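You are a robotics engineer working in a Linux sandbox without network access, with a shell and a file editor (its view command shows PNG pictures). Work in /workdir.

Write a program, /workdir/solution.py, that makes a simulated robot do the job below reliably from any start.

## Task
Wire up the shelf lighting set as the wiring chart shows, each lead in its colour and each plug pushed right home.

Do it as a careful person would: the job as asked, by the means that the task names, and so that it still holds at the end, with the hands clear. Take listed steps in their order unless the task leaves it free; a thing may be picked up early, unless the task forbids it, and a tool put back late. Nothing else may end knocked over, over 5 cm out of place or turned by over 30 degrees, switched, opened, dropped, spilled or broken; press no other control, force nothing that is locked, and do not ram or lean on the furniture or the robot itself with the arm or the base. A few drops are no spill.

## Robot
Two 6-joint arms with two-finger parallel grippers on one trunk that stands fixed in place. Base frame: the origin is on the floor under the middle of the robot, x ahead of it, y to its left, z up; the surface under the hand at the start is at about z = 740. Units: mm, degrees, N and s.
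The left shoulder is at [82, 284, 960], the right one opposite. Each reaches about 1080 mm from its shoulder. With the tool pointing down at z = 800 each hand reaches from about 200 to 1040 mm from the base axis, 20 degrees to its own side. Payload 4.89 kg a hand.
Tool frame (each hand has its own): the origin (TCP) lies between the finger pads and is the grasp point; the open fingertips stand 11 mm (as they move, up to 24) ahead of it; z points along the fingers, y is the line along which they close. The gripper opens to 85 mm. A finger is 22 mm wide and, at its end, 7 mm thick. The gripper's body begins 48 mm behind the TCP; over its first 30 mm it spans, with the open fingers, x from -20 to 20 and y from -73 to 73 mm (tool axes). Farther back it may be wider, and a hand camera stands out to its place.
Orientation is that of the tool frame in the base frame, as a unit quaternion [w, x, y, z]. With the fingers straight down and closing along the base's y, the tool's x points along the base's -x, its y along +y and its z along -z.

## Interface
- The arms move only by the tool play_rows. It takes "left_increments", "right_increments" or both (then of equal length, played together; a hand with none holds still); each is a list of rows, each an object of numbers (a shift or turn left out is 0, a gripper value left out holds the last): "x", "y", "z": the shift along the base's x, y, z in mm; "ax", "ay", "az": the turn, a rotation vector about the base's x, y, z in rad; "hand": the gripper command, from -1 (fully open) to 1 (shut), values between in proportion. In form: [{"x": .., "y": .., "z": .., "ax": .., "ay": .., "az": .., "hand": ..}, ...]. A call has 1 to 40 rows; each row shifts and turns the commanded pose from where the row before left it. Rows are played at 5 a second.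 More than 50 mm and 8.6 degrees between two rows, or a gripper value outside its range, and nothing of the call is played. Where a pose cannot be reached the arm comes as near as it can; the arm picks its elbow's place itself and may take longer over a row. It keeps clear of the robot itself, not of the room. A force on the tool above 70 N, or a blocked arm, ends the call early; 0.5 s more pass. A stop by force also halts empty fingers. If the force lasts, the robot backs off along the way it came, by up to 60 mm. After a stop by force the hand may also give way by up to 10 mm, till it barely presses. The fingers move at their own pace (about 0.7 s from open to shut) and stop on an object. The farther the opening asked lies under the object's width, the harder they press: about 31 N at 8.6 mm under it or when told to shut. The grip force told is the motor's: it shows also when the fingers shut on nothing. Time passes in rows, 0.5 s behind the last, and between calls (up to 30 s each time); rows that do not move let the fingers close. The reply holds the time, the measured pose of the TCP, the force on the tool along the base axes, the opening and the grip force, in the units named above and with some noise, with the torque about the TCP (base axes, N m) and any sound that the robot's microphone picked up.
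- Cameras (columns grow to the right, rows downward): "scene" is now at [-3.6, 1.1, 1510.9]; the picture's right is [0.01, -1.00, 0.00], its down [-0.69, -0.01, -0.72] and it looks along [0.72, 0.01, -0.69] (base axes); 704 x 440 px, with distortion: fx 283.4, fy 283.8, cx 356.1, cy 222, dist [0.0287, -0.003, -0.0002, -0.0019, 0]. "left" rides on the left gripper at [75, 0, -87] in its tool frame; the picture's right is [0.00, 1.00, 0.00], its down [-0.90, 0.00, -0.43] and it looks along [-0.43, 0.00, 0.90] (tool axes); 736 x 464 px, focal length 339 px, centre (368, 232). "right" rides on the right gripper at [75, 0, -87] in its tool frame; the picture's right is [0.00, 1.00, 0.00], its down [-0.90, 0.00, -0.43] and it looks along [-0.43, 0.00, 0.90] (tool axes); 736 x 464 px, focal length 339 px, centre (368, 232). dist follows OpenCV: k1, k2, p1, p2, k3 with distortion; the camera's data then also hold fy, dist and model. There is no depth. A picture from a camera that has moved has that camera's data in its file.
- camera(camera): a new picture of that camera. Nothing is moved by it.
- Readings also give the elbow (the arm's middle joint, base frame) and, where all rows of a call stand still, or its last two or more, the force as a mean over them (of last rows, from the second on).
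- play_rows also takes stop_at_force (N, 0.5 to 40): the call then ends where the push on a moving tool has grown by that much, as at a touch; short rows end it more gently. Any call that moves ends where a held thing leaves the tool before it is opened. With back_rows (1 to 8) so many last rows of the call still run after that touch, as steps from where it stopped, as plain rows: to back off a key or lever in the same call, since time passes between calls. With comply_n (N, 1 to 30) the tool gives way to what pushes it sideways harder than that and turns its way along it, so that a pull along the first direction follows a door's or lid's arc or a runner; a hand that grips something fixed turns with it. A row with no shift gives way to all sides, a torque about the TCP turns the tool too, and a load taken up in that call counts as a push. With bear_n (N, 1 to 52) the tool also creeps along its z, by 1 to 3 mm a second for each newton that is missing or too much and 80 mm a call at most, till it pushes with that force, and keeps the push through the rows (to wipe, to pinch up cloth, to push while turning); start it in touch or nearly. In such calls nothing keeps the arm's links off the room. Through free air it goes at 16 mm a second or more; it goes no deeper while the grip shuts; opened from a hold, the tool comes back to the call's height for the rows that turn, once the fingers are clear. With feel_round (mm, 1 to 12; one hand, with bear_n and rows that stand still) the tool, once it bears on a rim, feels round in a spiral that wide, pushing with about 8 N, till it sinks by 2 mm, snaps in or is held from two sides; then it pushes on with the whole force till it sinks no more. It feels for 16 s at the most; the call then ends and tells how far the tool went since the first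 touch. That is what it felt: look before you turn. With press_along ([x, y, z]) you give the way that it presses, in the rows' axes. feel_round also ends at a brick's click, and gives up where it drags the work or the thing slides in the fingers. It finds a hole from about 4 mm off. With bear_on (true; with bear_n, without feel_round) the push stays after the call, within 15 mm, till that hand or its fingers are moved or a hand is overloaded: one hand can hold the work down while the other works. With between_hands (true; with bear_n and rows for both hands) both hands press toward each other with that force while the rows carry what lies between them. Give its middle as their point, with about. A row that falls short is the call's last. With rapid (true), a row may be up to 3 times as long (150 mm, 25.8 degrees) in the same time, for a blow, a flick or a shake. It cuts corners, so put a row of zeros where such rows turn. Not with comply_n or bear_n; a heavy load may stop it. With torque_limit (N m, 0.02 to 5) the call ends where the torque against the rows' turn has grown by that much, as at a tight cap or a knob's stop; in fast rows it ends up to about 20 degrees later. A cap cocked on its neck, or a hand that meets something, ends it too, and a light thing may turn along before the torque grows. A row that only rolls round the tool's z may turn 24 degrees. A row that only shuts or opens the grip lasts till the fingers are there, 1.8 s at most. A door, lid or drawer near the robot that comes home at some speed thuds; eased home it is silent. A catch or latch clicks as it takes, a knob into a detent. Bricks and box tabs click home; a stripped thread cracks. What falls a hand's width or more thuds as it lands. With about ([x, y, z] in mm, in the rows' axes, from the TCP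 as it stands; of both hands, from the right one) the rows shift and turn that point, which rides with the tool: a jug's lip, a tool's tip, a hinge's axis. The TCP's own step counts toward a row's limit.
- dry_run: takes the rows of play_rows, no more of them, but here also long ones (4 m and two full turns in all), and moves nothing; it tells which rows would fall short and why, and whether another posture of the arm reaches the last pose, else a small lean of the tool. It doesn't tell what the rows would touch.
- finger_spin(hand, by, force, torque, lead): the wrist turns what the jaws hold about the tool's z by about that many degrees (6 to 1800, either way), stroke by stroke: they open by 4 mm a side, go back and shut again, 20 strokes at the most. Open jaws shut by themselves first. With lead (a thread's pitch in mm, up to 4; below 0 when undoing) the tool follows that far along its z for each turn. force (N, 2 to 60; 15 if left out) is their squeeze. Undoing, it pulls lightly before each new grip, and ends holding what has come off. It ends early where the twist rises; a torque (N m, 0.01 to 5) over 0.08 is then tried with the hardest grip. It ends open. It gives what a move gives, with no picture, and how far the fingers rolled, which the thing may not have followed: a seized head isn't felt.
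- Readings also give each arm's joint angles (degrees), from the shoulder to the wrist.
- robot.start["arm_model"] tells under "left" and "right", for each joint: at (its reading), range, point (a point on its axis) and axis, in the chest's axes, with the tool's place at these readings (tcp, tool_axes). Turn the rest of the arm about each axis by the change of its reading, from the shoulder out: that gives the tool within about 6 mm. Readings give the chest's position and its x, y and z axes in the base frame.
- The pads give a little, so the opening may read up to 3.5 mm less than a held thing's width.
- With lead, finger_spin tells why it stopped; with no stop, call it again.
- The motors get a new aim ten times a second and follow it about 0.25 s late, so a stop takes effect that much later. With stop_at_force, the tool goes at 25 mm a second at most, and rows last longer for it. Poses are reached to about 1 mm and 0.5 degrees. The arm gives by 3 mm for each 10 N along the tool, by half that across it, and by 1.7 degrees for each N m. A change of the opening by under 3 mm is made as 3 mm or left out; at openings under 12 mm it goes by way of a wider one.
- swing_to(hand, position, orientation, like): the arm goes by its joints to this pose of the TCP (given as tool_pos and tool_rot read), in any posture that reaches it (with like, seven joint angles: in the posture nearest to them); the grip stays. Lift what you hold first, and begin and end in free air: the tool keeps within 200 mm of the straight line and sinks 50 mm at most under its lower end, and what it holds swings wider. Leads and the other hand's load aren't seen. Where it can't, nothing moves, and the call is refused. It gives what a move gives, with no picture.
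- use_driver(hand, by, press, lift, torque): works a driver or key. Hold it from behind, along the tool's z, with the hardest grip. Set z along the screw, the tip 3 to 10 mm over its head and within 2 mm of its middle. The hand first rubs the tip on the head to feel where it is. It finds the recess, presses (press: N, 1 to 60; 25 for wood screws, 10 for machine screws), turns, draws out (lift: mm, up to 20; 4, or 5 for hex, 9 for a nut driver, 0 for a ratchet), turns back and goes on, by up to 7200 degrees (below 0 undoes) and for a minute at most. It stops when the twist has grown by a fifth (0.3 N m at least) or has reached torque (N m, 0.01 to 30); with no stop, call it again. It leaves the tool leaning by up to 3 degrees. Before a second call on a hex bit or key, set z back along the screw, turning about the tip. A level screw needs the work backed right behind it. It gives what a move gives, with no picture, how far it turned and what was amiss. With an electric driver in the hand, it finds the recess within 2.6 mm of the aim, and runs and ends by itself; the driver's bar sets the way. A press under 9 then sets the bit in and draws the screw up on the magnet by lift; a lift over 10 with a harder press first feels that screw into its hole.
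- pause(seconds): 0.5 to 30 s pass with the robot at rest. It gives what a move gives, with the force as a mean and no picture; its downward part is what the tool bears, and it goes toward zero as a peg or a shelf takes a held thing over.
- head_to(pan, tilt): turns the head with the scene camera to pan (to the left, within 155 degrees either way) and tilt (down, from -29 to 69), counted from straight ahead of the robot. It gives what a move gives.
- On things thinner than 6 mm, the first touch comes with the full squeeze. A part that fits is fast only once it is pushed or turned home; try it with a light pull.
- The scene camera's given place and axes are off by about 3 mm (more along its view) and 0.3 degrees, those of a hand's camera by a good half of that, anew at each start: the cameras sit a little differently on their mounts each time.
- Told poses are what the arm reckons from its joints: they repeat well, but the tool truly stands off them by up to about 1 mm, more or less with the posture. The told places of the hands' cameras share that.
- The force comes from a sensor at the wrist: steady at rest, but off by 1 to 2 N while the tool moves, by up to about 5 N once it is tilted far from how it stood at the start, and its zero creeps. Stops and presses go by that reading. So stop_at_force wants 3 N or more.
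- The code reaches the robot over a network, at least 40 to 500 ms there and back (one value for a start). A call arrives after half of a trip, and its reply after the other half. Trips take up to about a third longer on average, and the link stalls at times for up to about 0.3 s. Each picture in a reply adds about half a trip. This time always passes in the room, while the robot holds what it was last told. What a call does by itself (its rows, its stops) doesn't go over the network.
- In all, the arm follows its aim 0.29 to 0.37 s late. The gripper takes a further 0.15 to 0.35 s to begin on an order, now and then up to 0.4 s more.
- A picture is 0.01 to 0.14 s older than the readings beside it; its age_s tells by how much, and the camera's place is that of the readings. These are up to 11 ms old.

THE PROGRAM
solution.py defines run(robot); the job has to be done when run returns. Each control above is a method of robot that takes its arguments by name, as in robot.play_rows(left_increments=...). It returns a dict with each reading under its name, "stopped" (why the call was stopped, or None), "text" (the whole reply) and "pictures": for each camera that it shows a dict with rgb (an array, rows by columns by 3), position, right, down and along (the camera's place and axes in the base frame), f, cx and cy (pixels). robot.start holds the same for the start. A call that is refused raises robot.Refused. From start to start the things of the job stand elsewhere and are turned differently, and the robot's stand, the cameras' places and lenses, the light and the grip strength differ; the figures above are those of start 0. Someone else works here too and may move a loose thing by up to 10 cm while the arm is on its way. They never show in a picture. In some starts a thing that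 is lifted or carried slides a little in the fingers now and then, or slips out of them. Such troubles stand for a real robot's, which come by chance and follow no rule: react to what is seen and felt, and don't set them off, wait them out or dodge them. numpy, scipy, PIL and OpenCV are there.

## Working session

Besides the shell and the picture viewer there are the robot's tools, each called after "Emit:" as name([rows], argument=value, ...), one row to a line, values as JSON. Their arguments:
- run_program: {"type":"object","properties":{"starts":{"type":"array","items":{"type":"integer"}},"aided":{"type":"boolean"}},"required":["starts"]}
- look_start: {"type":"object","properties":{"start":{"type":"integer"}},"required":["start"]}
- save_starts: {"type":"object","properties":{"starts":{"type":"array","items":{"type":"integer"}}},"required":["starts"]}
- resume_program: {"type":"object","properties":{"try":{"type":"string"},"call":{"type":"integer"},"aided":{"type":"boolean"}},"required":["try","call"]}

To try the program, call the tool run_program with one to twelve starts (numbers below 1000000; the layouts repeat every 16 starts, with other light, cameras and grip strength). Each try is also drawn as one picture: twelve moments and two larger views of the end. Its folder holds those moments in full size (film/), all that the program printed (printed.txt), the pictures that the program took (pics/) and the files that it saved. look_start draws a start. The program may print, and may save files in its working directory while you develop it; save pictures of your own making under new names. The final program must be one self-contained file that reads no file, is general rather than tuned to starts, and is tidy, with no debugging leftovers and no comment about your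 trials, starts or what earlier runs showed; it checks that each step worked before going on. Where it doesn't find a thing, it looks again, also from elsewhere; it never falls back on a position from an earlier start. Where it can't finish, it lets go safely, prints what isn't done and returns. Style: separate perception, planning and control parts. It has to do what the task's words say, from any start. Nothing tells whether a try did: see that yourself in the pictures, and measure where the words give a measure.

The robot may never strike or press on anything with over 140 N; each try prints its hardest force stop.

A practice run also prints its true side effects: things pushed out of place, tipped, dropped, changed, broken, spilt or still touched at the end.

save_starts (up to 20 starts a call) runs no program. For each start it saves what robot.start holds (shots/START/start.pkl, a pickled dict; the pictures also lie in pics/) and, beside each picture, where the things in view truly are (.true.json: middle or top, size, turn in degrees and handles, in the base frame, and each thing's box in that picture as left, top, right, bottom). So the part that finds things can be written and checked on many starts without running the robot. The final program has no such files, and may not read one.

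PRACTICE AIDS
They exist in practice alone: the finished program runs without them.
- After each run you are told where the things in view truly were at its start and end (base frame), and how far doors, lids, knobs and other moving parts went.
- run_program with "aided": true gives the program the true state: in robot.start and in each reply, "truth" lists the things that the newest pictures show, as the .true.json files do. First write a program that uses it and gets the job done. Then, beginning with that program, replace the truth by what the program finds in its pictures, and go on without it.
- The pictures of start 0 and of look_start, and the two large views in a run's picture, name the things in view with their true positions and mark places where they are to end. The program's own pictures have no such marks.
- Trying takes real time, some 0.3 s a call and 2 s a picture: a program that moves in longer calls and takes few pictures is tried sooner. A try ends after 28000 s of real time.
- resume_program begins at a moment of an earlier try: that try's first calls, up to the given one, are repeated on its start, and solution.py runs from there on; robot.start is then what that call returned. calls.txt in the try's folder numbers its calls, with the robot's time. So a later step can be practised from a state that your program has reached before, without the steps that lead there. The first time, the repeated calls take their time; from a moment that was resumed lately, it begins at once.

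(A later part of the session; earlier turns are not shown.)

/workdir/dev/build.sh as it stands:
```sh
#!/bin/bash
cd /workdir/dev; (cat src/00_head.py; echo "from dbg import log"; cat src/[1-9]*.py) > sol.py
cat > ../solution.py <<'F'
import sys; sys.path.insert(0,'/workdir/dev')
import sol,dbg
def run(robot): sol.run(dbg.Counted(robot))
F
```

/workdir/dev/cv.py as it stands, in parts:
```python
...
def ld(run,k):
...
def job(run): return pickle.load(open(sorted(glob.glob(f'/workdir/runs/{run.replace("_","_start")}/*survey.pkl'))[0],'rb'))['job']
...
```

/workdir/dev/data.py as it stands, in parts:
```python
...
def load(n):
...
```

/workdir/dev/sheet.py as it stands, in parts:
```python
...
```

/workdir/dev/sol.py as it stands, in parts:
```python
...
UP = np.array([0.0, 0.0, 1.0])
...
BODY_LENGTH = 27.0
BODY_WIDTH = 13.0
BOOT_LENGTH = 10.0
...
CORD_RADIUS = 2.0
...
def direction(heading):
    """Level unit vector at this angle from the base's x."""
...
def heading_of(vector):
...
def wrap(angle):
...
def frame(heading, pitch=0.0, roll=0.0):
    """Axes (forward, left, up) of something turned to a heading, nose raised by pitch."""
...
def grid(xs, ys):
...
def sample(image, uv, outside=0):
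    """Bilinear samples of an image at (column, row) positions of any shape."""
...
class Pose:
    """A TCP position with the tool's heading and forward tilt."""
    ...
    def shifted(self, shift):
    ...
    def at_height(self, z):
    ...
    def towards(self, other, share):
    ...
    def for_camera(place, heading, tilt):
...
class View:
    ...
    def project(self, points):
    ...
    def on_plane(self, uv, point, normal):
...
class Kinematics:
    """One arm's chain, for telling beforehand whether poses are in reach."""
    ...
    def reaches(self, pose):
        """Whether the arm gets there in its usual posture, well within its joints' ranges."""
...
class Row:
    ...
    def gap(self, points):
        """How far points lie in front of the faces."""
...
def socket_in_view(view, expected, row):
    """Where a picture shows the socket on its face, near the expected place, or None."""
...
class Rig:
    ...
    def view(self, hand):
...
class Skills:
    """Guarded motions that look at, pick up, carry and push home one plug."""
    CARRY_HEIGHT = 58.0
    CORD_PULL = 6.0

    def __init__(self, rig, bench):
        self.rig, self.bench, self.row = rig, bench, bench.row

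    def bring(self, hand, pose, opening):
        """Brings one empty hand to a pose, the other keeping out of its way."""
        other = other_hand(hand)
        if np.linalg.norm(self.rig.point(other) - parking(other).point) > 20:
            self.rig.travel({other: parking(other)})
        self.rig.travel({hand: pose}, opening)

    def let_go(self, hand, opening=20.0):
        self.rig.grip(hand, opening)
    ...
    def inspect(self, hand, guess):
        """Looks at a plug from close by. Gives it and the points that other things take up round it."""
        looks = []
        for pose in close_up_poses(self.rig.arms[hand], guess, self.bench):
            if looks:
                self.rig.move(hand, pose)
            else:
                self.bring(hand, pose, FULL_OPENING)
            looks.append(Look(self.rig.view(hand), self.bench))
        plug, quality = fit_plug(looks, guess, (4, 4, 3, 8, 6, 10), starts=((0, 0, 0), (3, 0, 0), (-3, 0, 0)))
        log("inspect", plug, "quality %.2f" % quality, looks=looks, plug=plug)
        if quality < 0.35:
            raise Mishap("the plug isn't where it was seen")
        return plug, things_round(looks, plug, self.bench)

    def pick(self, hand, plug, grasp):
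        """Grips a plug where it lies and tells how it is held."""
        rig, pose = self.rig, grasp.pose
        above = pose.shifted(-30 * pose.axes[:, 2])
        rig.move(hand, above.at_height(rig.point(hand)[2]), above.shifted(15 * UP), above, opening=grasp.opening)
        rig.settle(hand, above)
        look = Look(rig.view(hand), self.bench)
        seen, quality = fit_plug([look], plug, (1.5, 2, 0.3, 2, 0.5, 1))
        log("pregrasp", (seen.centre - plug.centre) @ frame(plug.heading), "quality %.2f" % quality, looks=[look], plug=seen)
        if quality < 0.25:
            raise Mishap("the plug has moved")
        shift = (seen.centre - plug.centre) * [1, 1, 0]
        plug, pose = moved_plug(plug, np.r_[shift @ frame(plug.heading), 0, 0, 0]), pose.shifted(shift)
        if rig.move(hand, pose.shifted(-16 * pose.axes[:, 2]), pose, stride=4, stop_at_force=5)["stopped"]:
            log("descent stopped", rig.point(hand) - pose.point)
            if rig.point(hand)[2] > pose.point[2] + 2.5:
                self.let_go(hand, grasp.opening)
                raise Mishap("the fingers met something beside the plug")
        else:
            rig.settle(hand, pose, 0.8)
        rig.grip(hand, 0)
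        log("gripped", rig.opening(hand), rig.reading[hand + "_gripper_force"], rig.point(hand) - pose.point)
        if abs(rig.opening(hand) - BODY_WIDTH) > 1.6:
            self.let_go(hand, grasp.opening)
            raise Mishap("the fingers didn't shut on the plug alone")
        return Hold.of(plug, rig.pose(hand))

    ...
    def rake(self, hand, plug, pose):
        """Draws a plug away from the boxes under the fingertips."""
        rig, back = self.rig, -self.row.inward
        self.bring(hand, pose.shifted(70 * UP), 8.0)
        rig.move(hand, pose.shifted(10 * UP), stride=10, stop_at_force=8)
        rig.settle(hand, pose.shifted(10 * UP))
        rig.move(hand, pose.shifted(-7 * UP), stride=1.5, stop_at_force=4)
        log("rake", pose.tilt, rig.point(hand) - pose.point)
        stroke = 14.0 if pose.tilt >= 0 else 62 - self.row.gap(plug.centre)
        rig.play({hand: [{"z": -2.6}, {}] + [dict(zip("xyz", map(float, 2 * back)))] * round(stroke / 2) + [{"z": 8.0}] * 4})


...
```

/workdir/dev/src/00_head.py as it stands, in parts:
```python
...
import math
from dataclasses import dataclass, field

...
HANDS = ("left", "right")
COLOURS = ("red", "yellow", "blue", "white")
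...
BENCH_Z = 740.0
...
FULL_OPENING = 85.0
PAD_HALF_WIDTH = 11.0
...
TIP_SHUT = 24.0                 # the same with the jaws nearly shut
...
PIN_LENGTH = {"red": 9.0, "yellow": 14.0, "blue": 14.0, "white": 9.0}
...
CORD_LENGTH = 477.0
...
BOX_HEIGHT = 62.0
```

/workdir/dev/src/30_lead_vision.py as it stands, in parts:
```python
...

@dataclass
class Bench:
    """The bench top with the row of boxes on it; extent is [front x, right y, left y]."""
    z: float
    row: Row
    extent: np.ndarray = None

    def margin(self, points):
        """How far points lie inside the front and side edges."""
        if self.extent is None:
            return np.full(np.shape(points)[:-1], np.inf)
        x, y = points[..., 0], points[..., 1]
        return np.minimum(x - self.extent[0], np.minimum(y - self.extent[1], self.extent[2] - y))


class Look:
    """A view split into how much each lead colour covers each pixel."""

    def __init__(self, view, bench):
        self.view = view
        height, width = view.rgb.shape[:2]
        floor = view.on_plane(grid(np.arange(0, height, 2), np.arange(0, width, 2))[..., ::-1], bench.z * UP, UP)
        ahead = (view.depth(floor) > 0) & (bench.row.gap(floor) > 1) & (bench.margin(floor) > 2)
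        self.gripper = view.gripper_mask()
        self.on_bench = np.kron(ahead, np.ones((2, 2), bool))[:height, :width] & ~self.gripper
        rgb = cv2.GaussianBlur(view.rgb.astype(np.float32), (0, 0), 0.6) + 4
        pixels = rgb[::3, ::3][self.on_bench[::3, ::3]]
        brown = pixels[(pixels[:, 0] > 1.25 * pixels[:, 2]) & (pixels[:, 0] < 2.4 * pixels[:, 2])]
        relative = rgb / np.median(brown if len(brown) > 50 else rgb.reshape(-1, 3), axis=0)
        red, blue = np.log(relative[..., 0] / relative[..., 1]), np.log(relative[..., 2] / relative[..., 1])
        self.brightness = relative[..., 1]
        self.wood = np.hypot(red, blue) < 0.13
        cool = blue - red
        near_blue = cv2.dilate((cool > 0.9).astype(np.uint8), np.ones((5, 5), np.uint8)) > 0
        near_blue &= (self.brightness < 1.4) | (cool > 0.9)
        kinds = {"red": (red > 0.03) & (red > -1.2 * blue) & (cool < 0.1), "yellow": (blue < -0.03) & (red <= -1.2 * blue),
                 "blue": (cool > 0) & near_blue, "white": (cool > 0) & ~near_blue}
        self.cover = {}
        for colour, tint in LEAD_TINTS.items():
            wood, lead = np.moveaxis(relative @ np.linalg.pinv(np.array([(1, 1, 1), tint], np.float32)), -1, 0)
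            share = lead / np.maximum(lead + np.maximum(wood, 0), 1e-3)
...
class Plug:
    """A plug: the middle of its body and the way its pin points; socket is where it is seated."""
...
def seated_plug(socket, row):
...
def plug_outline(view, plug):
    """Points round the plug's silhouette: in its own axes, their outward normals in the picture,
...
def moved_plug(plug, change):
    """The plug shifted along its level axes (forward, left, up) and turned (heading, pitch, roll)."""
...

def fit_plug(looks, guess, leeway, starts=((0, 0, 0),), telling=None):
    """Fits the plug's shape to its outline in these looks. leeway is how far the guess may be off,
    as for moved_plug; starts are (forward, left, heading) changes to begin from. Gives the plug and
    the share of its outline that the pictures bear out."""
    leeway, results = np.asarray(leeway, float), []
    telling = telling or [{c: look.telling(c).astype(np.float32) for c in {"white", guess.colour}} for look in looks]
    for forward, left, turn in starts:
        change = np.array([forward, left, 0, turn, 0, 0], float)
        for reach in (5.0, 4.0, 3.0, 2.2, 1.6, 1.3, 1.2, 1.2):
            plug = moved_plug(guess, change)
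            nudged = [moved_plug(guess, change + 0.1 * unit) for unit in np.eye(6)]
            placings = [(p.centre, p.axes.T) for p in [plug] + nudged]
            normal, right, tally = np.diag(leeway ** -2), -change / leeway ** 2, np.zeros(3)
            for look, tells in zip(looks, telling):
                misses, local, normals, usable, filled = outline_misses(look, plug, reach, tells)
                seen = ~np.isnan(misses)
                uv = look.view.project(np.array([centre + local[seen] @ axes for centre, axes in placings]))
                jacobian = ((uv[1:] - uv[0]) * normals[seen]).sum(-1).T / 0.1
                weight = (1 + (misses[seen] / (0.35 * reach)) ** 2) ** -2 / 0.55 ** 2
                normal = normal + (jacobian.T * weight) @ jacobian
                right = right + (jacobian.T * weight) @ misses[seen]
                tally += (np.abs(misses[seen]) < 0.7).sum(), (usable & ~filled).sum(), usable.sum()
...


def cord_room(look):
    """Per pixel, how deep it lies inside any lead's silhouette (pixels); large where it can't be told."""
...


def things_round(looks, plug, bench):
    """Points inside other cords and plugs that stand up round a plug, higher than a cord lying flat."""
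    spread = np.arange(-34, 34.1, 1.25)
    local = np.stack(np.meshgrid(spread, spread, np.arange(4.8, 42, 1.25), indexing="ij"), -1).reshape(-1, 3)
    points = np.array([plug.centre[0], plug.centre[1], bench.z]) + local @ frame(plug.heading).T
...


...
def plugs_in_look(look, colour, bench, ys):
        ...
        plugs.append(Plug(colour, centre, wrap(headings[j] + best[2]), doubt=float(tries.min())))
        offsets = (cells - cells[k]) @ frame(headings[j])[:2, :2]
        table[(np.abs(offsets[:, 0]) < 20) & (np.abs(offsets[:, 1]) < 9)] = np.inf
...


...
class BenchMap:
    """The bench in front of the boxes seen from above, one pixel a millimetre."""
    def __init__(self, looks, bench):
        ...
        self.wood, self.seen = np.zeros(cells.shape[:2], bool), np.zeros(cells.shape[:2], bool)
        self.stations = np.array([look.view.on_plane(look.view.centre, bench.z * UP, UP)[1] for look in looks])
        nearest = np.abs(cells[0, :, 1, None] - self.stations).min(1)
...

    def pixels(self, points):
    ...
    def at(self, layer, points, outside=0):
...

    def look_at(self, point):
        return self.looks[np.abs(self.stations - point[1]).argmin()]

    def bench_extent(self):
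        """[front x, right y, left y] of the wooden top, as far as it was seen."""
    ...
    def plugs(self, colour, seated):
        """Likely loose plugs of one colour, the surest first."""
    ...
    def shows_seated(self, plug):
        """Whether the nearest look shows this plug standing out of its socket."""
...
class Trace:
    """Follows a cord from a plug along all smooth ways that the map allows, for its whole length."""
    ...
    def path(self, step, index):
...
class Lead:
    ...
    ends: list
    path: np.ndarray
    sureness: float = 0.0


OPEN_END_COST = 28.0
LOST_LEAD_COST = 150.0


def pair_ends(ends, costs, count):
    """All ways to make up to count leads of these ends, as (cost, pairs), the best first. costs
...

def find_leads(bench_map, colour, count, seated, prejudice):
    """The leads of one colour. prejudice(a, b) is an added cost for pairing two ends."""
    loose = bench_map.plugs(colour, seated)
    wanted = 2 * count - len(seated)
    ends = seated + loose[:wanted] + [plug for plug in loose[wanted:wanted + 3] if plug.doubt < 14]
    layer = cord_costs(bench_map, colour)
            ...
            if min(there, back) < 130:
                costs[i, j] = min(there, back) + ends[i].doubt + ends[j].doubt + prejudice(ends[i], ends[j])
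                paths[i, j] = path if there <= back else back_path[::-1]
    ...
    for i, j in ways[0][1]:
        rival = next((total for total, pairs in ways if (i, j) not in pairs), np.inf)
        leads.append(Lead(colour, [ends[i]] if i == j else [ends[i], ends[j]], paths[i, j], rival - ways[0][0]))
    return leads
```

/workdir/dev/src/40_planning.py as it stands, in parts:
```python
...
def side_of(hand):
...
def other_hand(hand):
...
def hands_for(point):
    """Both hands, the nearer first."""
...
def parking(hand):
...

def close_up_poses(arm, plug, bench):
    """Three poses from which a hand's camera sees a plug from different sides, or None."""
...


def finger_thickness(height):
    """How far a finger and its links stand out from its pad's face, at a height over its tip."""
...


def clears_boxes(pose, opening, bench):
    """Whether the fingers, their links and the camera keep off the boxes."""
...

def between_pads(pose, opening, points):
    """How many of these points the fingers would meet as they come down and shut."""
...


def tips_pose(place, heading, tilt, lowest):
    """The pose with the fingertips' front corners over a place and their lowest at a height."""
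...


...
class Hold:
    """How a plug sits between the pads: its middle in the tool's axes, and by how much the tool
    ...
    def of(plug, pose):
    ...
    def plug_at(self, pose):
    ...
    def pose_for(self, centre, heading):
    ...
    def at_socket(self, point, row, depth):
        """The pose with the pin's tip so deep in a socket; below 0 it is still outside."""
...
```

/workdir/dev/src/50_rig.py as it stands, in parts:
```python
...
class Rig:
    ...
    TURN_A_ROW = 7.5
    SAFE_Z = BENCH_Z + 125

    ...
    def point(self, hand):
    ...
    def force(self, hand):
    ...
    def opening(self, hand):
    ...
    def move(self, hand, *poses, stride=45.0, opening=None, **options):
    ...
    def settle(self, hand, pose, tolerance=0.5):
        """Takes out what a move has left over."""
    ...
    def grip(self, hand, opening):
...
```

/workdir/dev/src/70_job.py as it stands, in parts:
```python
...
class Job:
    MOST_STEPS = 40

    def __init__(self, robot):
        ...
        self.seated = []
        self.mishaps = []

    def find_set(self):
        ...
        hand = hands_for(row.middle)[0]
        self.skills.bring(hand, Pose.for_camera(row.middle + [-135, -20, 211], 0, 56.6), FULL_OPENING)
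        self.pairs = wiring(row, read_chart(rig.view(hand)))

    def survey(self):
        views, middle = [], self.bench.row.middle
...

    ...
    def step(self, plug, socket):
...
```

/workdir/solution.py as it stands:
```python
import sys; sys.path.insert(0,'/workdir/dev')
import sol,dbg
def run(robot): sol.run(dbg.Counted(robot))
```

View /workdir/v/a.png

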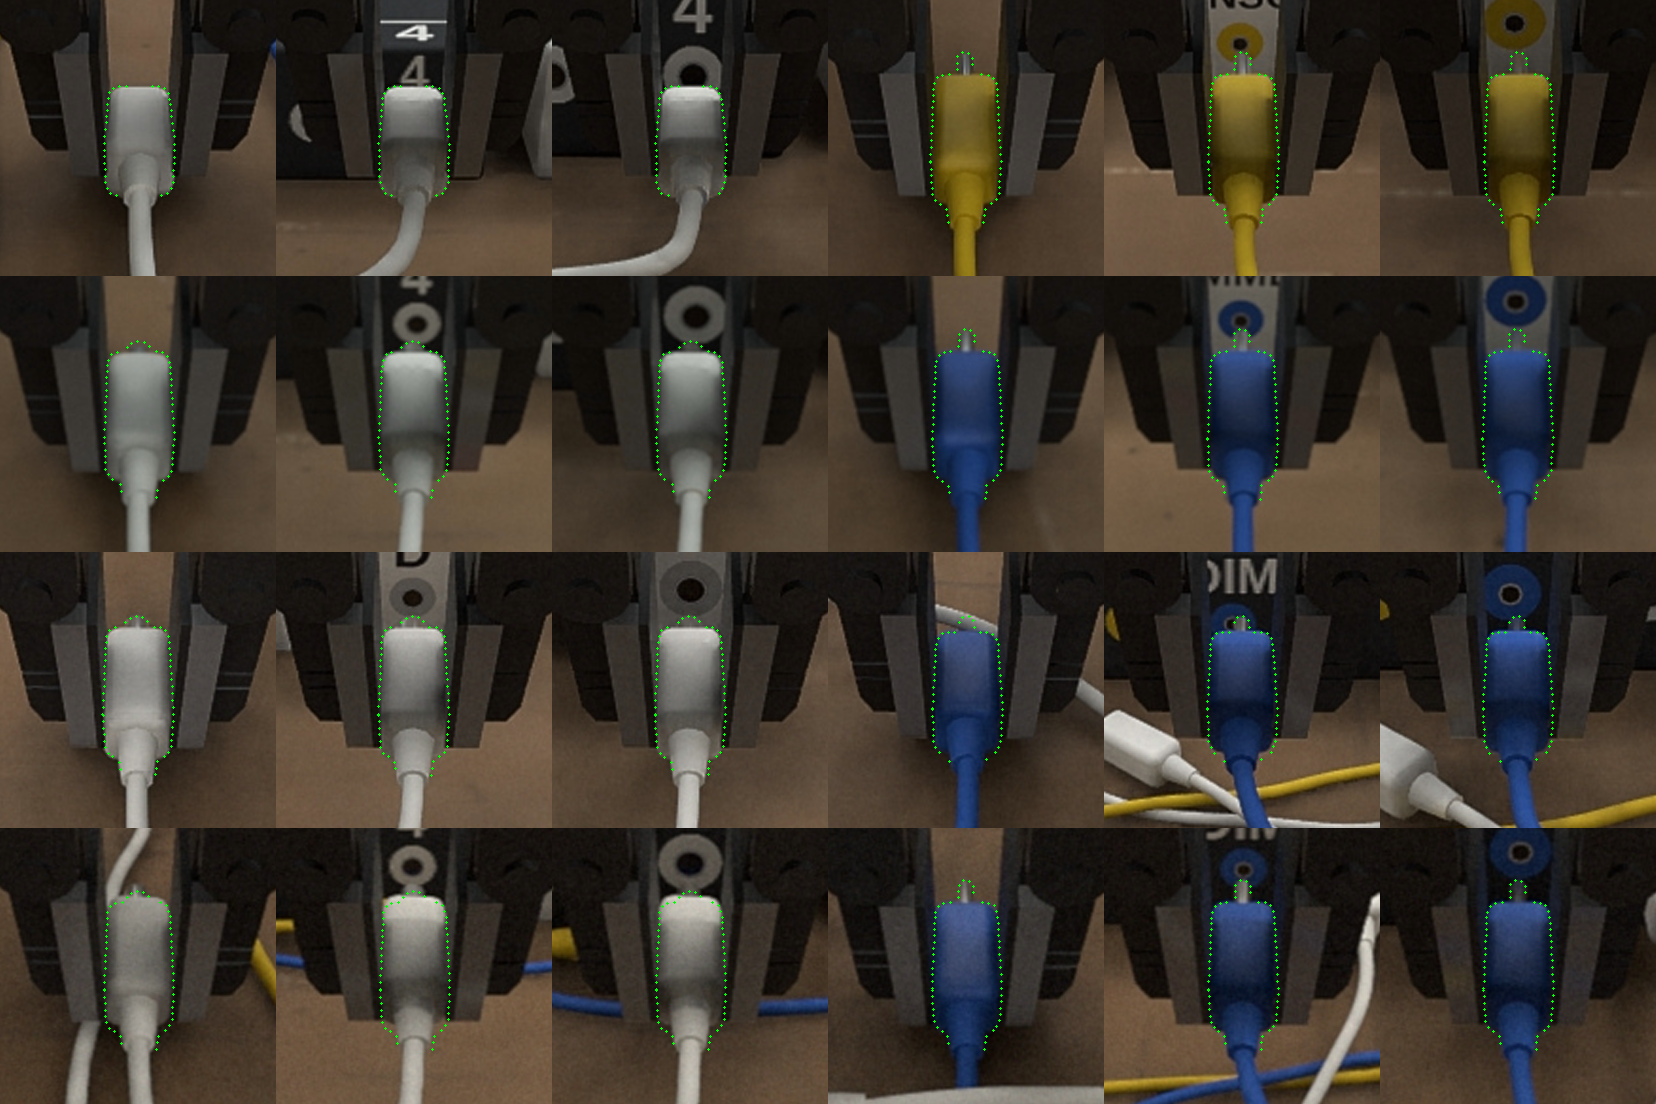

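```bash
cd /workdir/dev; python - <<'E'
p='/workdir/dev/src/30_lead_vision.py';s=open(p).read()
s=s.replace("np.array([look.view.on_plane(look.view.centre, bench.z * UP, UP)[1] for look in looks])","np.array([look.view.place[1] for look in looks])")
s=s.replace('''def cord_room(look):''','''def held_plug(view, expected):
    """The plug between the pads, which may have slid or swung from where it is expected, and how
    sharp its outline stands out (0 to 1). Goes by edges, as the hand's shadow dulls the colours."""
    local, normals, parts = plug_outline(view, expected)
    telling = (parts < 2) & ((np.abs(normals[:, 1]) > 0.6) | (local[:, 0] < -BODY_LENGTH / 2 - 1))
    cord = np.array([(-BODY_LENGTH / 2 - BOOT_LENGTH - 2, side * CORD_RADIUS, 0) for side in (-1, 1)])
    local, normals = np.vstack([local[telling], cord]), np.vstack([normals[telling], [(1, 0), (1, 0)]])
    logs = np.log(cv2.GaussianBlur(view.rgb.astype(np.float32), (0, 0), 0.7) + 10)
    inner = np.array(list(itertools.product(np.linspace(-10, 11, 6), (-3, 0, 3), (BODY_WIDTH / 2,))))
    own = colour_likeness(view.rgb, expected.colour)
    slides = grid(np.arange(-14, 14.1, 0.5), np.arange(-6, 6.1, 1.5)).reshape(-1, 2)
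    best = (-np.inf,)
    for pitch in np.arange(-24, 24.1, 3):
        centres = expected.centre + slides @ frame(expected.heading).T[[0, 2]]
        axes = frame(expected.heading, expected.pitch + pitch)
        uv = view.project(centres[:, None] + local @ axes.T)
        contrast = np.linalg.norm(sample(logs, uv + 1.2 * normals) - sample(logs, uv - 1.2 * normals), axis=-1)
        sharpness = (contrast / (contrast + 0.3)).mean(1) * sample(own, view.project(centres[:, None] + inner @ axes.T)).mean(1)
        scores = sharpness - 0.012 * np.sqrt((slides ** 2).sum(1) + (pitch / 3) ** 2)
        k = scores.argmax()
        best = max(best, (scores[k], sharpness[k], *slides[k], pitch))
    _, sharpness, forward, up, pitch = best
    return moved_plug(expected, np.array([forward, 0, up, 0, pitch, 0])), float(sharpness)


def colour_likeness(rgb, colour):
    """Per pixel, from 0 to 1, whether it could show this colour of lead, lit or in shadow."""
    red, green, blue = np.moveaxis(np.log(cv2.GaussianBlur(rgb.astype(np.float32), (0, 0), 1.0) + 6), -1, 0)
    margins = {"red": red - green - 0.45, "yellow": np.minimum(green - blue - 0.4, 0.5 - red + green), "blue": blue - red - 0.3,
               "white": np.minimum(0.3 - np.abs(red - blue), green - np.median(green) + 0.4)}
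    return np.clip(0.5 + margins[colour] / 0.3, 0, 1)


def cord_offset(look, colour, place, heading):
    """How far to the left of a place a cord runs along this heading with nothing beside it, or None."""
    asides = np.arange(-18, 18.1, 0.5)
    offsets = grid(np.arange(-9, 9.1, 1.5), asides)
    uv = look.view.project(place + offsets @ frame(heading).T[:2])
    own, anything = sample(look.cover[colour], uv).mean(0), sample(look.anything, uv).mean(0)
    ridge = np.convolve(own, np.ones(9) / 9, "same") - 0.025 * np.abs(asides)
    k = ridge.argmax()
    beside = (np.abs(asides - asides[k]) > 4.5) & (np.abs(asides - asides[k]) < 8)
    return float(asides[k]) if ridge[k] > 0.35 and anything[beside].mean() < 0.35 else None


def cord_room(look):''')
s=s.replace('''    def look_at(self, point):''','''    def others(self, lead):
        """Where anything but this lead lies."""
        own = np.zeros(self.anything.shape, np.uint8)
        cv2.polylines(own, [self.pixels(lead.path).round().astype(np.int32)], False, 1, 7)
        for end in lead.ends:
            cv2.polylines(own, [self.pixels([end.tail, end.tip]).round().astype(np.int32)], False, 1, 16)
        return self.anything * (1 - own)

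    def look_at(self, point):''')
s=s.replace('''        rival = next((total for total, pairs in ways if (i, j) not in pairs), np.inf)
''','''        rival = next((total for total, pairs in ways
                      if any(a != b and len({a, b} & {i, j}) == 1 for a, b in pairs)), np.inf)
''')
s=s.replace('''    path: np.ndarray
    sureness: float = 0.0
''','''    path: np.ndarray
    sureness: float = 0.0

    def path_from(self, end):
        return self.path if end is self.ends[0] else self.path[::-1]

    def other_end(self, end):
        return next((other for other in self.ends if other is not end), None)
''')
open(p,'w').write(s)
E
./build.sh; cat > t11.py <<'E'
from cv import *
import time
ims=[]
for run in sys.argv[1:]:
    b=job(run)['bench'];F=sorted(glob.glob(f'/workdir/runs/{run.replace("_","_start")}/*_socket.pkl'));o=[]
    for f in F:
        k=int(os.path.basename(f)[:3]);d=ld(run,k);v=d['views'][0];e=d['plug'];t0=time.time()
        p,q=sol.held_plug(v,e);ch=(p.centre-e.centre)@sol.frame(e.heading)
        e2=sol.moved_plug(e,np.array([4,0,2,0,6,0.]));p2,q2=sol.held_plug(v,e2);c2=(p2.centre-e.centre)@sol.frame(e.heading)
        o.append('%s %.1f,%.1f,%.0f q%.2f (%.1f,%.1f,%.0f)'%(e.colour[0],ch[0],ch[2],p.pitch-e.pitch,q,c2[0],c2[2],p2.pitch-e.pitch))
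    print(run,' | '.join(o),'%.2f'%(time.time()-t0))
E
python t11.py 010_7 010_8 010_0 010_13
```

```text
010_7 w 0.0,0.0,0 q0.77 (1.0,-1.0,0) | w 0.0,0.0,0 q0.76 (4.5,-2.5,3) | w 0.0,0.0,-3 q0.72 (1.5,-1.0,0) | w 0.0,0.0,0 q0.76 (1.5,-1.0,0) | w 1.0,0.0,3 q0.75 (4.0,-2.5,6) | w -0.5,0.0,0 q0.73 (2.5,-2.5,3) | w 0.0,0.0,0 q0.81 (1.5,-1.0,3) | b 0.5,0.0,0 q0.66 (1.5,-1.0,0) | b 0.5,0.0,0 q0.73 (3.5,-2.5,3) | y 0.5,0.0,-3 q0.69 (1.5,-1.0,0) 0.06
010_8 w 0.5,0.0,0 q0.76 (1.5,-1.0,0) | w 0.0,0.0,0 q0.76 (3.0,-2.5,3) | w 0.5,0.0,0 q0.76 (1.5,-1.0,0) | w 0.0,0.0,0 q0.76 (1.0,-1.0,0) | w 0.5,0.0,0 q0.73 (3.5,-2.5,3) | w 0.0,0.0,0 q0.75 (1.5,-1.0,0) | w 0.0,0.0,0 q0.81 (1.5,-1.0,3) | b 0.5,0.0,0 q0.62 (3.5,-2.5,3) 0.06
010_0 w 0.0,0.0,0 q0.74 (3.0,-2.5,3) | w 0.0,0.0,0 q0.75 (2.5,-2.5,3) | w 0.0,-1.5,0 q0.81 (1.0,-2.5,3) | w 0.0,0.0,0 q0.71 (2.5,-2.5,3) | w -0.5,0.0,0 q0.80 (2.0,-2.5,6) | b 0.5,0.0,0 q0.66 (1.5,-1.0,0) | b 1.0,0.0,0 q0.77 (4.5,-2.5,3) 0.05
010_13 w 0.5,0.0,0 q0.78 (1.5,-1.0,0) | w 0.5,1.5,0 q0.78 (3.0,-1.0,3) | w 0.0,0.0,0 q0.78 (1.0,-1.0,0) | w 0.5,0.0,0 q0.82 (1.5,-1.0,0) | w 0.5,0.0,0 q0.73 (1.5,-1.0,0) | w 0.5,0.0,0 q0.81 (1.5,-1.0,3) | w 1.0,0.0,0 q0.79 (2.0,-1.0,3) | b 0.5,0.0,-3 q0.64 (3.0,-2.5,0) | b 0.5,0.0,0 q0.74 (1.5,-1.0,3) 0.05
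```

```bash
cd /workdir/dev; python - <<'E'
p='/workdir/dev/src/30_lead_vision.py';s=open(p).read()
s=s.replace('''def find_leads(bench_map, colour, count, seated, prejudice):
    """The leads of one colour. prejudice(a, b) is an added cost for pairing two ends."""
    loose = bench_map.plugs(colour, seated)
    wanted = 2 * count - len(seated)
    ends = seated + loose[:wanted]''','''def prejudice(first, second, earlier):
    """An added cost for pairing two ends, from the earlier leads at whose ends they still lie."""
    def lead_of(plug):
        ends = [(np.linalg.norm(end.centre - plug.centre) + abs(wrap(end.heading - plug.heading)) / 2, k)
                for k, lead in enumerate(earlier) if lead.colour == plug.colour for end in lead.ends]
        distance, k = min(ends, default=(np.inf, 0))
        return earlier[k] if distance < 20 else None

    one, other = lead_of(first), lead_of(second)
    if one is None or other is None or len(one.ends) + len(other.ends) < 4:
        return 0.0
    return min(one.sureness, other.sureness, 20.0) * (-0.4 if one is other else 0.6)


def find_leads(bench_map, colour, count, started, seated, earlier):
    """The count unfinished leads of one colour, of which these started ends are seated."""
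    loose = bench_map.plugs(colour, seated)
    wanted = 2 * count - len(started)
    ends = started + loose[:wanted]''')
s=s.replace("prejudice(ends[i], ends[j])","prejudice(ends[i], ends[j], earlier)")
s=s.replace('''        offsets = (cells - cells[k])''','''        offsets = (cells - cells[k])''')
s=s.replace('''def fit_plug(looks, guess, leeway, starts=((0, 0, 0),), telling=None):''','''def fit_plug(looks, guess, leeway, starts=(0,)):''')
s=s.replace("starts are (forward, left, heading) changes to begin from","starts are forward shifts to begin from")
s=s.replace("telling = telling or [","telling = [")
s=s.replace('''    for forward, left, turn in starts:
        change = np.array([forward, left, 0, turn, 0, 0], float)''','''    for forward in starts:
        change = np.array([forward, 0, 0, 0, 0, 0], float)''')
s=s.replace('''    def other_end(self, end):
        return next((other for other in self.ends if other is not end), None)
''','''    def both_ends(self):
        """Its two plugs; one that wasn't found is guessed from the path, with endless doubt."""
        if len(self.ends) == 2:
            return self.ends
        heading = heading_of(self.path[-1] - self.path[-4])
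        centre = np.r_[self.path[-1], BENCH_Z + BODY_WIDTH / 2] + (BODY_LENGTH / 2 + BOOT_LENGTH) * direction(heading)
        return self.ends + [Plug(self.colour, centre, heading, doubt=np.inf)]
''')
open(p,'w').write(s)

p='/workdir/dev/src/40_planning.py';s=open(p).read()
a=s.index('def close_up_poses');b=s.index('def finger_thickness')
s=s[:a]+'''def survey_poses(row, shift):
    """Pairs of poses from which the hands' cameras look down on the whole bench, strip by strip."""
    def pose(hand, strip):
        place = row.middle + shift + [-115, side_of(hand) * (70 + 145 * strip), 0]
        return Pose.for_camera([*place[:2], BENCH_Z + 280], 90 * side_of(hand), -12)

    return [{"left": pose("left", 3 - k), "right": pose("right", k)} for k in range(4)]


def close_up_poses(arm, plug, bench):
    """Poses from which a hand's camera sees a plug from both sides and from behind, or None."""
    def first_in_reach(*choices):
        for offsets in choices:
            places = plug.centre + np.array(offsets) @ frame(plug.heading).T[:2]
            poses = [Pose.for_camera([*place[:2], bench.z + 190], plug.heading, 0) for place in places]
            if all(min(bench.row.gap(place), bench.row.gap(pose.point)) > -20 and arm.reaches(pose)
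                   for place, pose in zip(places, poses)):
                return poses
        return None

    sides = first_in_reach(*([(-15, left), (-15, right)] for left, right in ((80, -80), (20, -130), (130, -20))))
    behind = first_in_reach([(-140, 0)], [(-100, 0)], [(-60, 0)], [(-25, 0)])
    return sides + behind if sides and behind else None


'''+s[b:]
a=s.index('def between_pads');b=s.index('def tips_pose')
s=s[:a]+'''def clears_seated(pose, opening, seated):
    """Whether the fingers keep off the plugs that are already in."""
    for plug in seated:
        local = (np.array([plug.along(distance) for distance in range(-24, 14, 6)]) - pose.point) @ pose.axes
        if np.any((np.abs(local[:, 0]) < PAD_HALF_WIDTH + 10) & (np.abs(local[:, 1]) < opening / 2 + 27)):
            return False
    return True


def in_the_way(pose, opening, points):
    """How many of these points the pads would pinch against the plug, and how much of them the
    fingertips would have to press down."""
    local = (points - pose.point) @ pose.axes
    height, aside = TIP_SHUT - local[:, 2], np.abs(local[:, 1])
    alongside = (np.abs(local[:, 0]) < PAD_HALF_WIDTH) & (aside > BODY_WIDTH / 2)
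    pinched = alongside & (aside < opening / 2 + 0.7) & (height > -0.5)
    pressed = alongside & ~pinched & (aside < opening / 2 + finger_thickness(height) + 1)
    return int(pinched.sum()), float(np.clip(height[pressed] + 2.5, 0, 8).sum() / 8)


'''+s[b:]
a=s.index('@dataclass\nclass Grasp')
s=s[:a]+'''@dataclass
class Grasp:
    """back_out is how far the plug must be drawn back from under a cord before it is lifted."""
    pose: Pose
    opening: float
    back_out: float
    cost: float


def plug_grasp(plug, tilt, things, seated, bench):
    """The best grip across a plug's body that takes nothing else along, or None."""
    local = (things - plug.centre) @ frame(plug.heading)
    over_pin = (local[:, 0] > 10) & (local[:, 0] < BODY_LENGTH / 2 + PIN_LENGTH[plug.colour]) & (np.abs(local[:, 1]) < 5)
    back_out = 30.0 * (np.sum(over_pin & (local[:, 2] > 2)) > 3)
    width = BODY_WIDTH + 4 * abs(math.sin(math.radians(2 * plug.roll)))
    grasps = []
    for setback, play, deep in itertools.product((5.5, 3.0, 9.0, 13.0), (9.0, 3.5), (True, False)):
        lowest = max(plug.centre[2] - BODY_WIDTH / 2, bench.z) + (2.0 if deep else 4.8)
        pose = tips_pose(plug.along(BODY_LENGTH / 2 - setback), plug.heading, tilt + plug.pitch, lowest)
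        pinched, pressed = in_the_way(pose, width + play, things)
        if (pinched <= 25 and pressed <= 110 and clears_boxes(pose, width + play, bench)
                and clears_seated(pose, width + play, seated)):
            cost = pinched + pressed * (1 if deep else 0.3) + 0.7 * abs(setback - 5.5) + 2 * (not deep) + 1.5 * (play < 6)
            grasps.append(Grasp(pose, width + play, back_out, cost))
    return min(grasps, key=lambda grasp: grasp.cost, default=None)


def serving_hand(arms, plug, socket, bench):
    """The (hand, tilt) with which a plug can be picked up and, given a socket, pushed home; or None."""
    if abs(plug.heading) > 160:
        return None
    middle = plug.centre if socket is None else (plug.centre + socket.point) / 2
    for tilt, hand in itertools.product((13, 19, 25, 30), hands_for(middle)):
        pose = tips_pose(plug.along(8), plug.heading, tilt, bench.z + 3)
        poses = [pose, pose.shifted(60 * UP)]
        if socket is not None:
            poses.append(Hold.of(plug, pose).at_socket(socket.point, bench.row, PIN_LENGTH[plug.colour] + 6))
        if clears_boxes(pose, BODY_WIDTH + 4, bench) and all(map(arms[hand].reaches, poses)):
            return hand, tilt
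    return None


def rake_plan(arms, plug, seated, bench):
    """The hand and the pose whose fingertips touch the top of a plug that lies too near the boxes, or None."""
    for tilt, hand in itertools.product((-6, -3, 0, 3), hands_for(plug.centre)):
        lean = (BOX_HEIGHT - BODY_WIDTH) * math.tan(math.radians(max(-tilt, 0)))
        room = bench.row.gap(plug.centre) - 1.5 - lean
        pose = tips_pose(plug.centre + min(room, 17) * bench.row.inward, bench.row.heading, tilt, bench.z + BODY_WIDTH)
        if room > (BODY_WIDTH / 2 if tilt < 0 else 0) and clears_seated(pose, 8, seated) and arms[hand].reaches(pose):
            return hand, pose
    return None


def crowding(bench_map, others, centres, headings, length=24, width=14):
    """The share of the room round plugs lying so that other things take up."""
    pattern = grid(np.linspace(-length, length, 17), np.linspace(-width, width, 13)).reshape(-1, 2)
    turn = np.radians(np.asarray(headings, float))[..., None]
    offsets = np.stack([np.cos(turn) * pattern[:, 0] - np.sin(turn) * pattern[:, 1],
                        np.sin(turn) * pattern[:, 0] + np.cos(turn) * pattern[:, 1]], -1)
    return bench_map.at(others, np.asarray(centres)[..., None, :2] + offsets, 1).mean(-1)


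def good_place(points, bench):
    """Whether a plug may be left there: clear of the boxes, of what is plugged in and of the edges."""
    return (bench.row.gap(points) > 75) & (bench.margin(points) > 40)


def resting_place(arms, hand, bench_map, task, near):
    """Where a hand may lay a plug down, close to a point, so that it can go to its socket from there."""
    bench = bench_map.bench
    cells = grid(np.arange(-120, 121, 12.0), np.arange(-120, 121, 12.0)).reshape(-1, 2) + near[:2]
    cells = np.c_[cells, np.full(len(cells), bench.z + BODY_WIDTH / 2)]
    cells = cells[good_place(cells, bench)]
    if task.far_end.socket is not None:
        cells = cells[np.linalg.norm(cells - task.far_end.tail, axis=1) < CORD_LENGTH - 60]
    heading = float(np.clip(task.plug.heading, -80, 80))
    costs = 500 * crowding(bench_map, bench_map.others(task.lead), cells, heading) + 0.3 * np.linalg.norm(cells - near, axis=1)
    for cell in cells[np.argsort(costs)[:60]]:
        plug = Plug(task.plug.colour, cell, heading)
        if (all(arms[hand].reaches(tips_pose(cell, heading, tilt, bench.z)) for tilt in (13, 30))
                and serving_hand(arms, plug, task.socket, bench)):
            return plug
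    return None


def drawing_out(arm, hold, bench_map, task, seated):
    """Where to take a lead's first plug before it goes in, so that the trailing one comes out from
    under the other leads and won't have to be led back round their cords; None if there is no need."""
    bench, trailing = bench_map.bench, task.far_end
    if trailing.socket is not None:
        return None
    side = 1 if task.plug.centre[1] > trailing.centre[1] else -1
    first = max([side * trailing.centre[1]] + [side * plug.centre[1] + 35 for plug in seated if side * trailing.centre[1] - 20
                                               < side * plug.centre[1] < side * task.far_socket.point[1]])
    path, others = task.lead.path, bench_map.others(task.lead)
    x = float(np.clip(trailing.centre[0], bench.row.middle[0] - 200, bench.row.middle[0] - 130))
    options = []
    for y in side * (first + np.arange(0, 161, 10.0)):
        pulled = abs(y - trailing.centre[1])
        along = path[np.abs(path[:, 1] - y).argmin(), 0] if pulled > 20 else trailing.centre[0]
        landing = np.array([x + (along - x) * math.exp(-pulled / CORD_LENGTH), y, bench.z])
        place = np.array([x, y + side * (CORD_LENGTH + 35), bench.z])
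        if bench.margin(place) > 0 and arm.reaches(hold.pose_for(place + 60 * UP, 90 * side)):
            cost = (400 * crowding(bench_map, others, landing, 90, width=14 + pulled / 20) + 0.12 * (side * y - first)
                    + 0.6 * max(55 - bench.row.gap(landing), 0) + 25 * (pulled > 0))
            options.append((cost, pulled, place))
    _, pulled, place = min(options, key=lambda option: option[0], default=(0, 0, None))
    if pulled == 0 or side * (place[1] - task.socket.point[1]) < 40:
        return None
    return Plug(task.plug.colour, place, 90.0 * side)


@dataclass
class Tow:
    """Pulling a plug to a free place by its cord: the cord's point, the grip there and the pull."""
    hand: str
    place: np.ndarray
    pose: Pose
    pull: np.ndarray


TOW_OPENING = 15.0


def tow_plan(arms, bench_map, task, seated, shunned):
    """The best way to pull a plug into the open, gripping the cord away from shunned places; or None."""
    bench, others = bench_map.bench, bench_map.others(task.lead)
    path = task.lead.path_from(task.plug)
    path = np.c_[ndimage.uniform_filter1d(path, 3, axis=0, mode="nearest"), np.full(len(path), bench.z + CORD_RADIUS)]
    options = []
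    for k in range(3 if np.isfinite(task.plug.doubt) else 12, len(path) - 14):
        place, away = path[k], heading_of(path[k + 2] - path[k - 2])
        length = k * Trace.STEP + BODY_LENGTH / 2 + BOOT_LENGTH
        bend = abs(wrap(heading_of(path[k + 2] - path[k]) - heading_of(path[k] - path[k - 2])))
        beside = crowding(bench_map, others, place, away, 14, 15)
        if (beside > 0.06 or bend > 25 or bench.margin(place) < 8 or any(np.linalg.norm(place - p) < 25 for p in shunned)
                or bench_map.at(bench_map.cover[task.lead.colour], path[k - 2:k + 3]).mean() < 0.4):
            continue
        turns, further = np.moveaxis(grid(np.arange(-90, 91, 15.0), np.arange(0, 161, 20.0)).reshape(-1, 2), -1, 0)
        ways = np.array([direction(away + turn) for turn in turns])
        landings, ends = place + further[:, None] * ways, place + (further + length)[:, None] * ways
        fine = good_place(landings, bench) & (bench.row.gap(ends) > 75) & (bench.margin(ends) > 5)
        if task.far_end.socket is not None:
            fine &= np.linalg.norm(ends - task.far_end.tail, axis=1) < CORD_LENGTH - k * Trace.STEP - 30
        costs = (500 * beside + 0.15 * length + 0.1 * further + 0.1 * np.abs(turns)
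                 + 300 * crowding(bench_map, others, landings, away + turns)
                 + np.maximum(np.abs(wrap(away + turns + 180)) - 115, 0))
        options += [(costs[j], place, away, turns[j], landings[j], ends[j]) for j in np.flatnonzero(fine)]
    for _, place, away, turn, landing, end in sorted(options, key=lambda option: option[0])[:150]:
        heading = min((wrap(away), wrap(away + 180)), key=abs)
        if not serving_hand(arms, Plug(task.plug.colour, landing + 4.5 * UP, wrap(away + turn + 180)), None, bench):
            continue
        for tilt, hand in itertools.product((0, 10), hands_for(place)):
            pose = tips_pose(place + PAD_HALF_WIDTH * direction(heading), heading, tilt, bench.z + 0.5)
            last = Pose(pose.point + end - place, float(np.clip(heading + turn, -150, 150)), tilt)
            if (clears_boxes(pose, TOW_OPENING, bench) and clears_seated(pose, TOW_OPENING, seated)
                    and arms[hand].reaches(pose) and arms[hand].reaches(last)):
                return Tow(hand, place, pose, last)
    return None


@dataclass
class Task:
    """A loose plug and its socket, with the lead's other end and that one's socket."""
    lead: Lead
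    plug: Plug
    socket: Socket
    far_end: Plug
    far_socket: Socket
    rank: float = 0.0


def open_tasks(bench_map, leads, pairs, seated):
    """What may be done next, ranked: a begun lead is finished first; the rest go from right to left
    along the controller, so that no lead has to be led back round a finished one."""
    taken, row, tasks = [plug.socket for plug in seated], bench_map.bench.row, []
    for lead in leads:
        ends = lead.both_ends()
        fixed = next((end for end in ends if end.socket is not None), None)
        if fixed is None:
            ends = sorted(ends, key=lambda end: end.centre[1])
            free = [pair for pair in pairs if pair[0].colour == lead.colour and not set(pair) & set(taken)]
            pair = min(free, key=lambda pair: pair[0].point[1])
            sockets = sorted(pair, key=lambda socket: socket.point[1])
            rank = pair[0].point[1] - row.middle[1] + 100 * (lead.colour != "white")
        else:
            pair = next(pair for pair in pairs if fixed.socket in pair)
            sockets = [fixed.socket if end is fixed else pair[pair[0] is fixed.socket] for end in ends]
            rank = -800.0
        others = bench_map.others(lead)
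        for own, far in ((0, 1), (1, 0)):
            plug = ends[own]
            if plug.socket is None:
                cost = (40 * sockets[own].on_controller + 0.1 * row.gap(plug.centre) + 3 * min(plug.doubt, 20)
                        + 250 * crowding(bench_map, others, plug.centre, plug.heading, 20, 11) + 4 * max(12 - lead.sureness, 0))
                tasks.append(Task(lead, plug, sockets[own], ends[far], sockets[far], rank + float(cost)))
    return tasks
'''
s=s.replace('''    """Pulling a plug to a free place by its cord: the cord's point, the grip there and the pull."""
    hand: str
    place: np.ndarray
    pose: Pose
    pull: np.ndarray''','''    """Pulling a plug to a free place by its cord: the cord's point, the grip there and the last pose."""
    hand: str
    place: np.ndarray
    pose: Pose
    last: Pose''')
open(p,'w').write(s)
p='/workdir/dev/src/30_lead_vision.py';s=open(p).read()
s=s.replace("np.arange(4.8, 42, 1.25)","np.arange(2.3, 42, 1.25)")
open(p,'w').write(s)
E
cat > src/60_skills.py <<'E'


# ======================================================================================
# Control: handling plugs and cords
# ======================================================================================

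class Mishap(Exception):
    """A step that didn't work; the hand has let go again."""


def shift_rows(shift, stride):
    """Rows that shift the commanded pose, whatever the tool meets."""
    count = max(1, math.ceil(np.linalg.norm(shift) / stride))
    return [dict(zip("xyz", map(float, shift / count))) for _ in range(count)]


class Skills:
    """Guarded motions that look at, pick up, carry and push home one plug."""
    CARRY_HEIGHT = 58.0
    CORD_PULL = 6.0
    STIFFNESS = 3.3                 # N for each mm that the commanded pose runs ahead of a blocked plug
    HOME_PUSH = 22.0
    HARDEST_PUSH = 34.0
    SEARCH = ((0, 0), (0, 2.3), (0, -2.3), (2.3, 0), (-2.3, 0), (0, 4.6), (0, -4.6), (2.3, 3), (-2.3, 3))

    def __init__(self, rig, bench):
        self.rig, self.bench, self.row = rig, bench, bench.row

    def let_go(self, hand, opening=20.0):
        self.rig.grip(hand, opening)
        pose = self.rig.pose(hand)
        back = pose.shifted(-25 * pose.axes[:, 2])
        self.rig.move(hand, back, back.shifted(30 * UP), stride=13)

    def inspect(self, hand, poses, guess):
        """Looks at a plug from close by. Gives it and the points that other things take up round it."""
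        looks = []
        for pose in poses:
            self.rig.bring(hand, pose, FULL_OPENING)
            looks.append(Look(self.rig.view(hand), self.bench))
        plug, quality = fit_plug(looks, guess, (6, 4, 3, 8, 6, 10), starts=(0, 4, -4, 9, -9, 14, -14))
        log("inspect", plug, "quality %.2f" % quality, looks=looks, plug=plug)
        if quality < 0.3:
            raise Mishap("the plug isn't where it was seen")
        return plug, things_round(looks, plug, self.bench)

    def hover(self, hand, pose, opening):
        """Stops short of a grip and looks between the fingers."""
        above = pose.shifted(-32 * pose.axes[:, 2])
        self.rig.bring(hand, above, opening)
        self.rig.settle(hand, above)
        return Look(self.rig.view(hand), self.bench)

    def pick(self, hand, plug, grasp):
        """Grips a plug where it lies and tells how it is held."""
        rig = self.rig
        look = self.hover(hand, grasp.pose, grasp.opening)
        seen, quality = fit_plug([look], plug, (1.5, 2, 0.3, 2, 0.5, 1))
        log("pregrasp", (seen.centre - plug.centre) @ frame(plug.heading), "quality %.2f" % quality, looks=[look], plug=seen)
        if quality < 0.25:
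            raise Mishap("the plug has been moved")
        shift = (seen.centre - plug.centre) * [1, 1, 0]
        plug, pose = replace(plug, centre=plug.centre + shift), grasp.pose.shifted(shift)
        if rig.move(hand, pose.shifted(-18 * pose.axes[:, 2]), pose, stride=4, stop_at_force=5)["stopped"]:
            log("descent stopped", rig.point(hand) - pose.point)
            if rig.point(hand)[2] > pose.point[2] + 3.5:
                self.let_go(hand, grasp.opening)
                raise Mishap("the fingers met something beside the plug")
        rig.grip(hand, 0)
        log("gripped", rig.opening(hand), rig.reading[hand + "_gripper_force"], rig.point(hand) - pose.point)
        if abs(rig.opening(hand) - BODY_WIDTH) > 1.6:
            self.let_go(hand, grasp.opening)
            raise Mishap("the fingers didn't shut on the plug alone")
        hold = Hold.of(plug, rig.pose(hand))
        if grasp.back_out:
            low = rig.pose(hand).shifted(3 * UP)
            self.carry(hand, low, low.shifted(-grasp.back_out * direction(plug.heading)))
        return hold

    def carry(self, hand, *poses):
        """Moves a held plug and tells whether it got there; it stops where the cord is caught."""
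        reply = self.rig.move(hand, *poses, stride=20, stop_at_force=self.CORD_PULL)
        log("carried", self.rig.point(hand), self.rig.force(hand), self.rig.opening(hand), reply.get("heard"), reply["stopped"])
        if self.rig.opening(hand) < BODY_WIDTH - 3:
            self.let_go(hand)
            raise Mishap("the plug slipped out of the fingers")
        return not reply["stopped"]

    def carry_over(self, hand, hold, centre, heading):
        """Takes a held plug to above a place, turning it where there is room."""
        here = hold.plug_at(self.rig.pose(hand))
        lifted, goal = (np.array([*point[:2], self.bench.z + self.CARRY_HEIGHT]) for point in (here.centre, centre))
        clear = lifted + min(self.row.gap(lifted) - 85, 0) * self.row.inward
        return self.carry(hand, hold.pose_for(lifted, here.heading), hold.pose_for(clear, here.heading),
                          hold.pose_for(clear + 0.4 * (goal - clear), heading), hold.pose_for(goal, heading))

    def put_down(self, hand, hold, place):
        """Lays a held plug on the bench at a place, or as near as its cord allows."""
        self.carry_over(hand, hold, place.centre, place.heading)
        here = hold.plug_at(self.rig.pose(hand))
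        self.rig.move(hand, hold.pose_for(np.r_[here.centre[:2], self.bench.z + BODY_WIDTH / 2], here.heading),
                      stride=5, stop_at_force=4)
        self.let_go(hand, 24.0)

    def look_in_hand(self, hand, hold):
        """The newest picture, the hold as it shows it, and by how much that differs; None if it can't be told."""
        view, pose = self.rig.view(hand), self.rig.pose(hand)
        expected = hold.plug_at(pose)
        plug, sharpness = held_plug(view, expected)
        log("held", (plug.centre - expected.centre) @ frame(plug.heading), "pitch %.0f sharp %.2f" % (plug.pitch - expected.pitch, sharpness),
            looks=[Look(view, self.bench)], plug=plug, expected=expected)
        return view, plug, sharpness

    def plug_in(self, hand, hold, socket):
        """Takes a held plug to its socket and pushes it home. Gives None, having let go, or else
        what went wrong, still holding it."""
        rig, row = self.rig, self.row
        before = hold.at_socket(socket.point, row, -14)
        if not (self.carry_over(hand, hold, socket.point - 85 * row.inward, row.heading)
                and self.carry(hand, before.at_height(rig.point(hand)[2]), before)):
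            return "the cord is caught"
        rig.settle(hand, before)
        view, plug, sharpness = self.look_in_hand(hand, hold)
        slip = np.linalg.norm(plug.centre - hold.plug_at(rig.pose(hand)).centre)
        swing = abs(plug.pitch - hold.plug_at(rig.pose(hand)).pitch)
        if sharpness < 0.45 or slip > 4 or swing > 7:
            return "the plug has slid in the fingers"
        if slip > 1.6:
            hold = Hold.of(plug, rig.pose(hand))
        seen = socket_in_view(view, socket.point, row)
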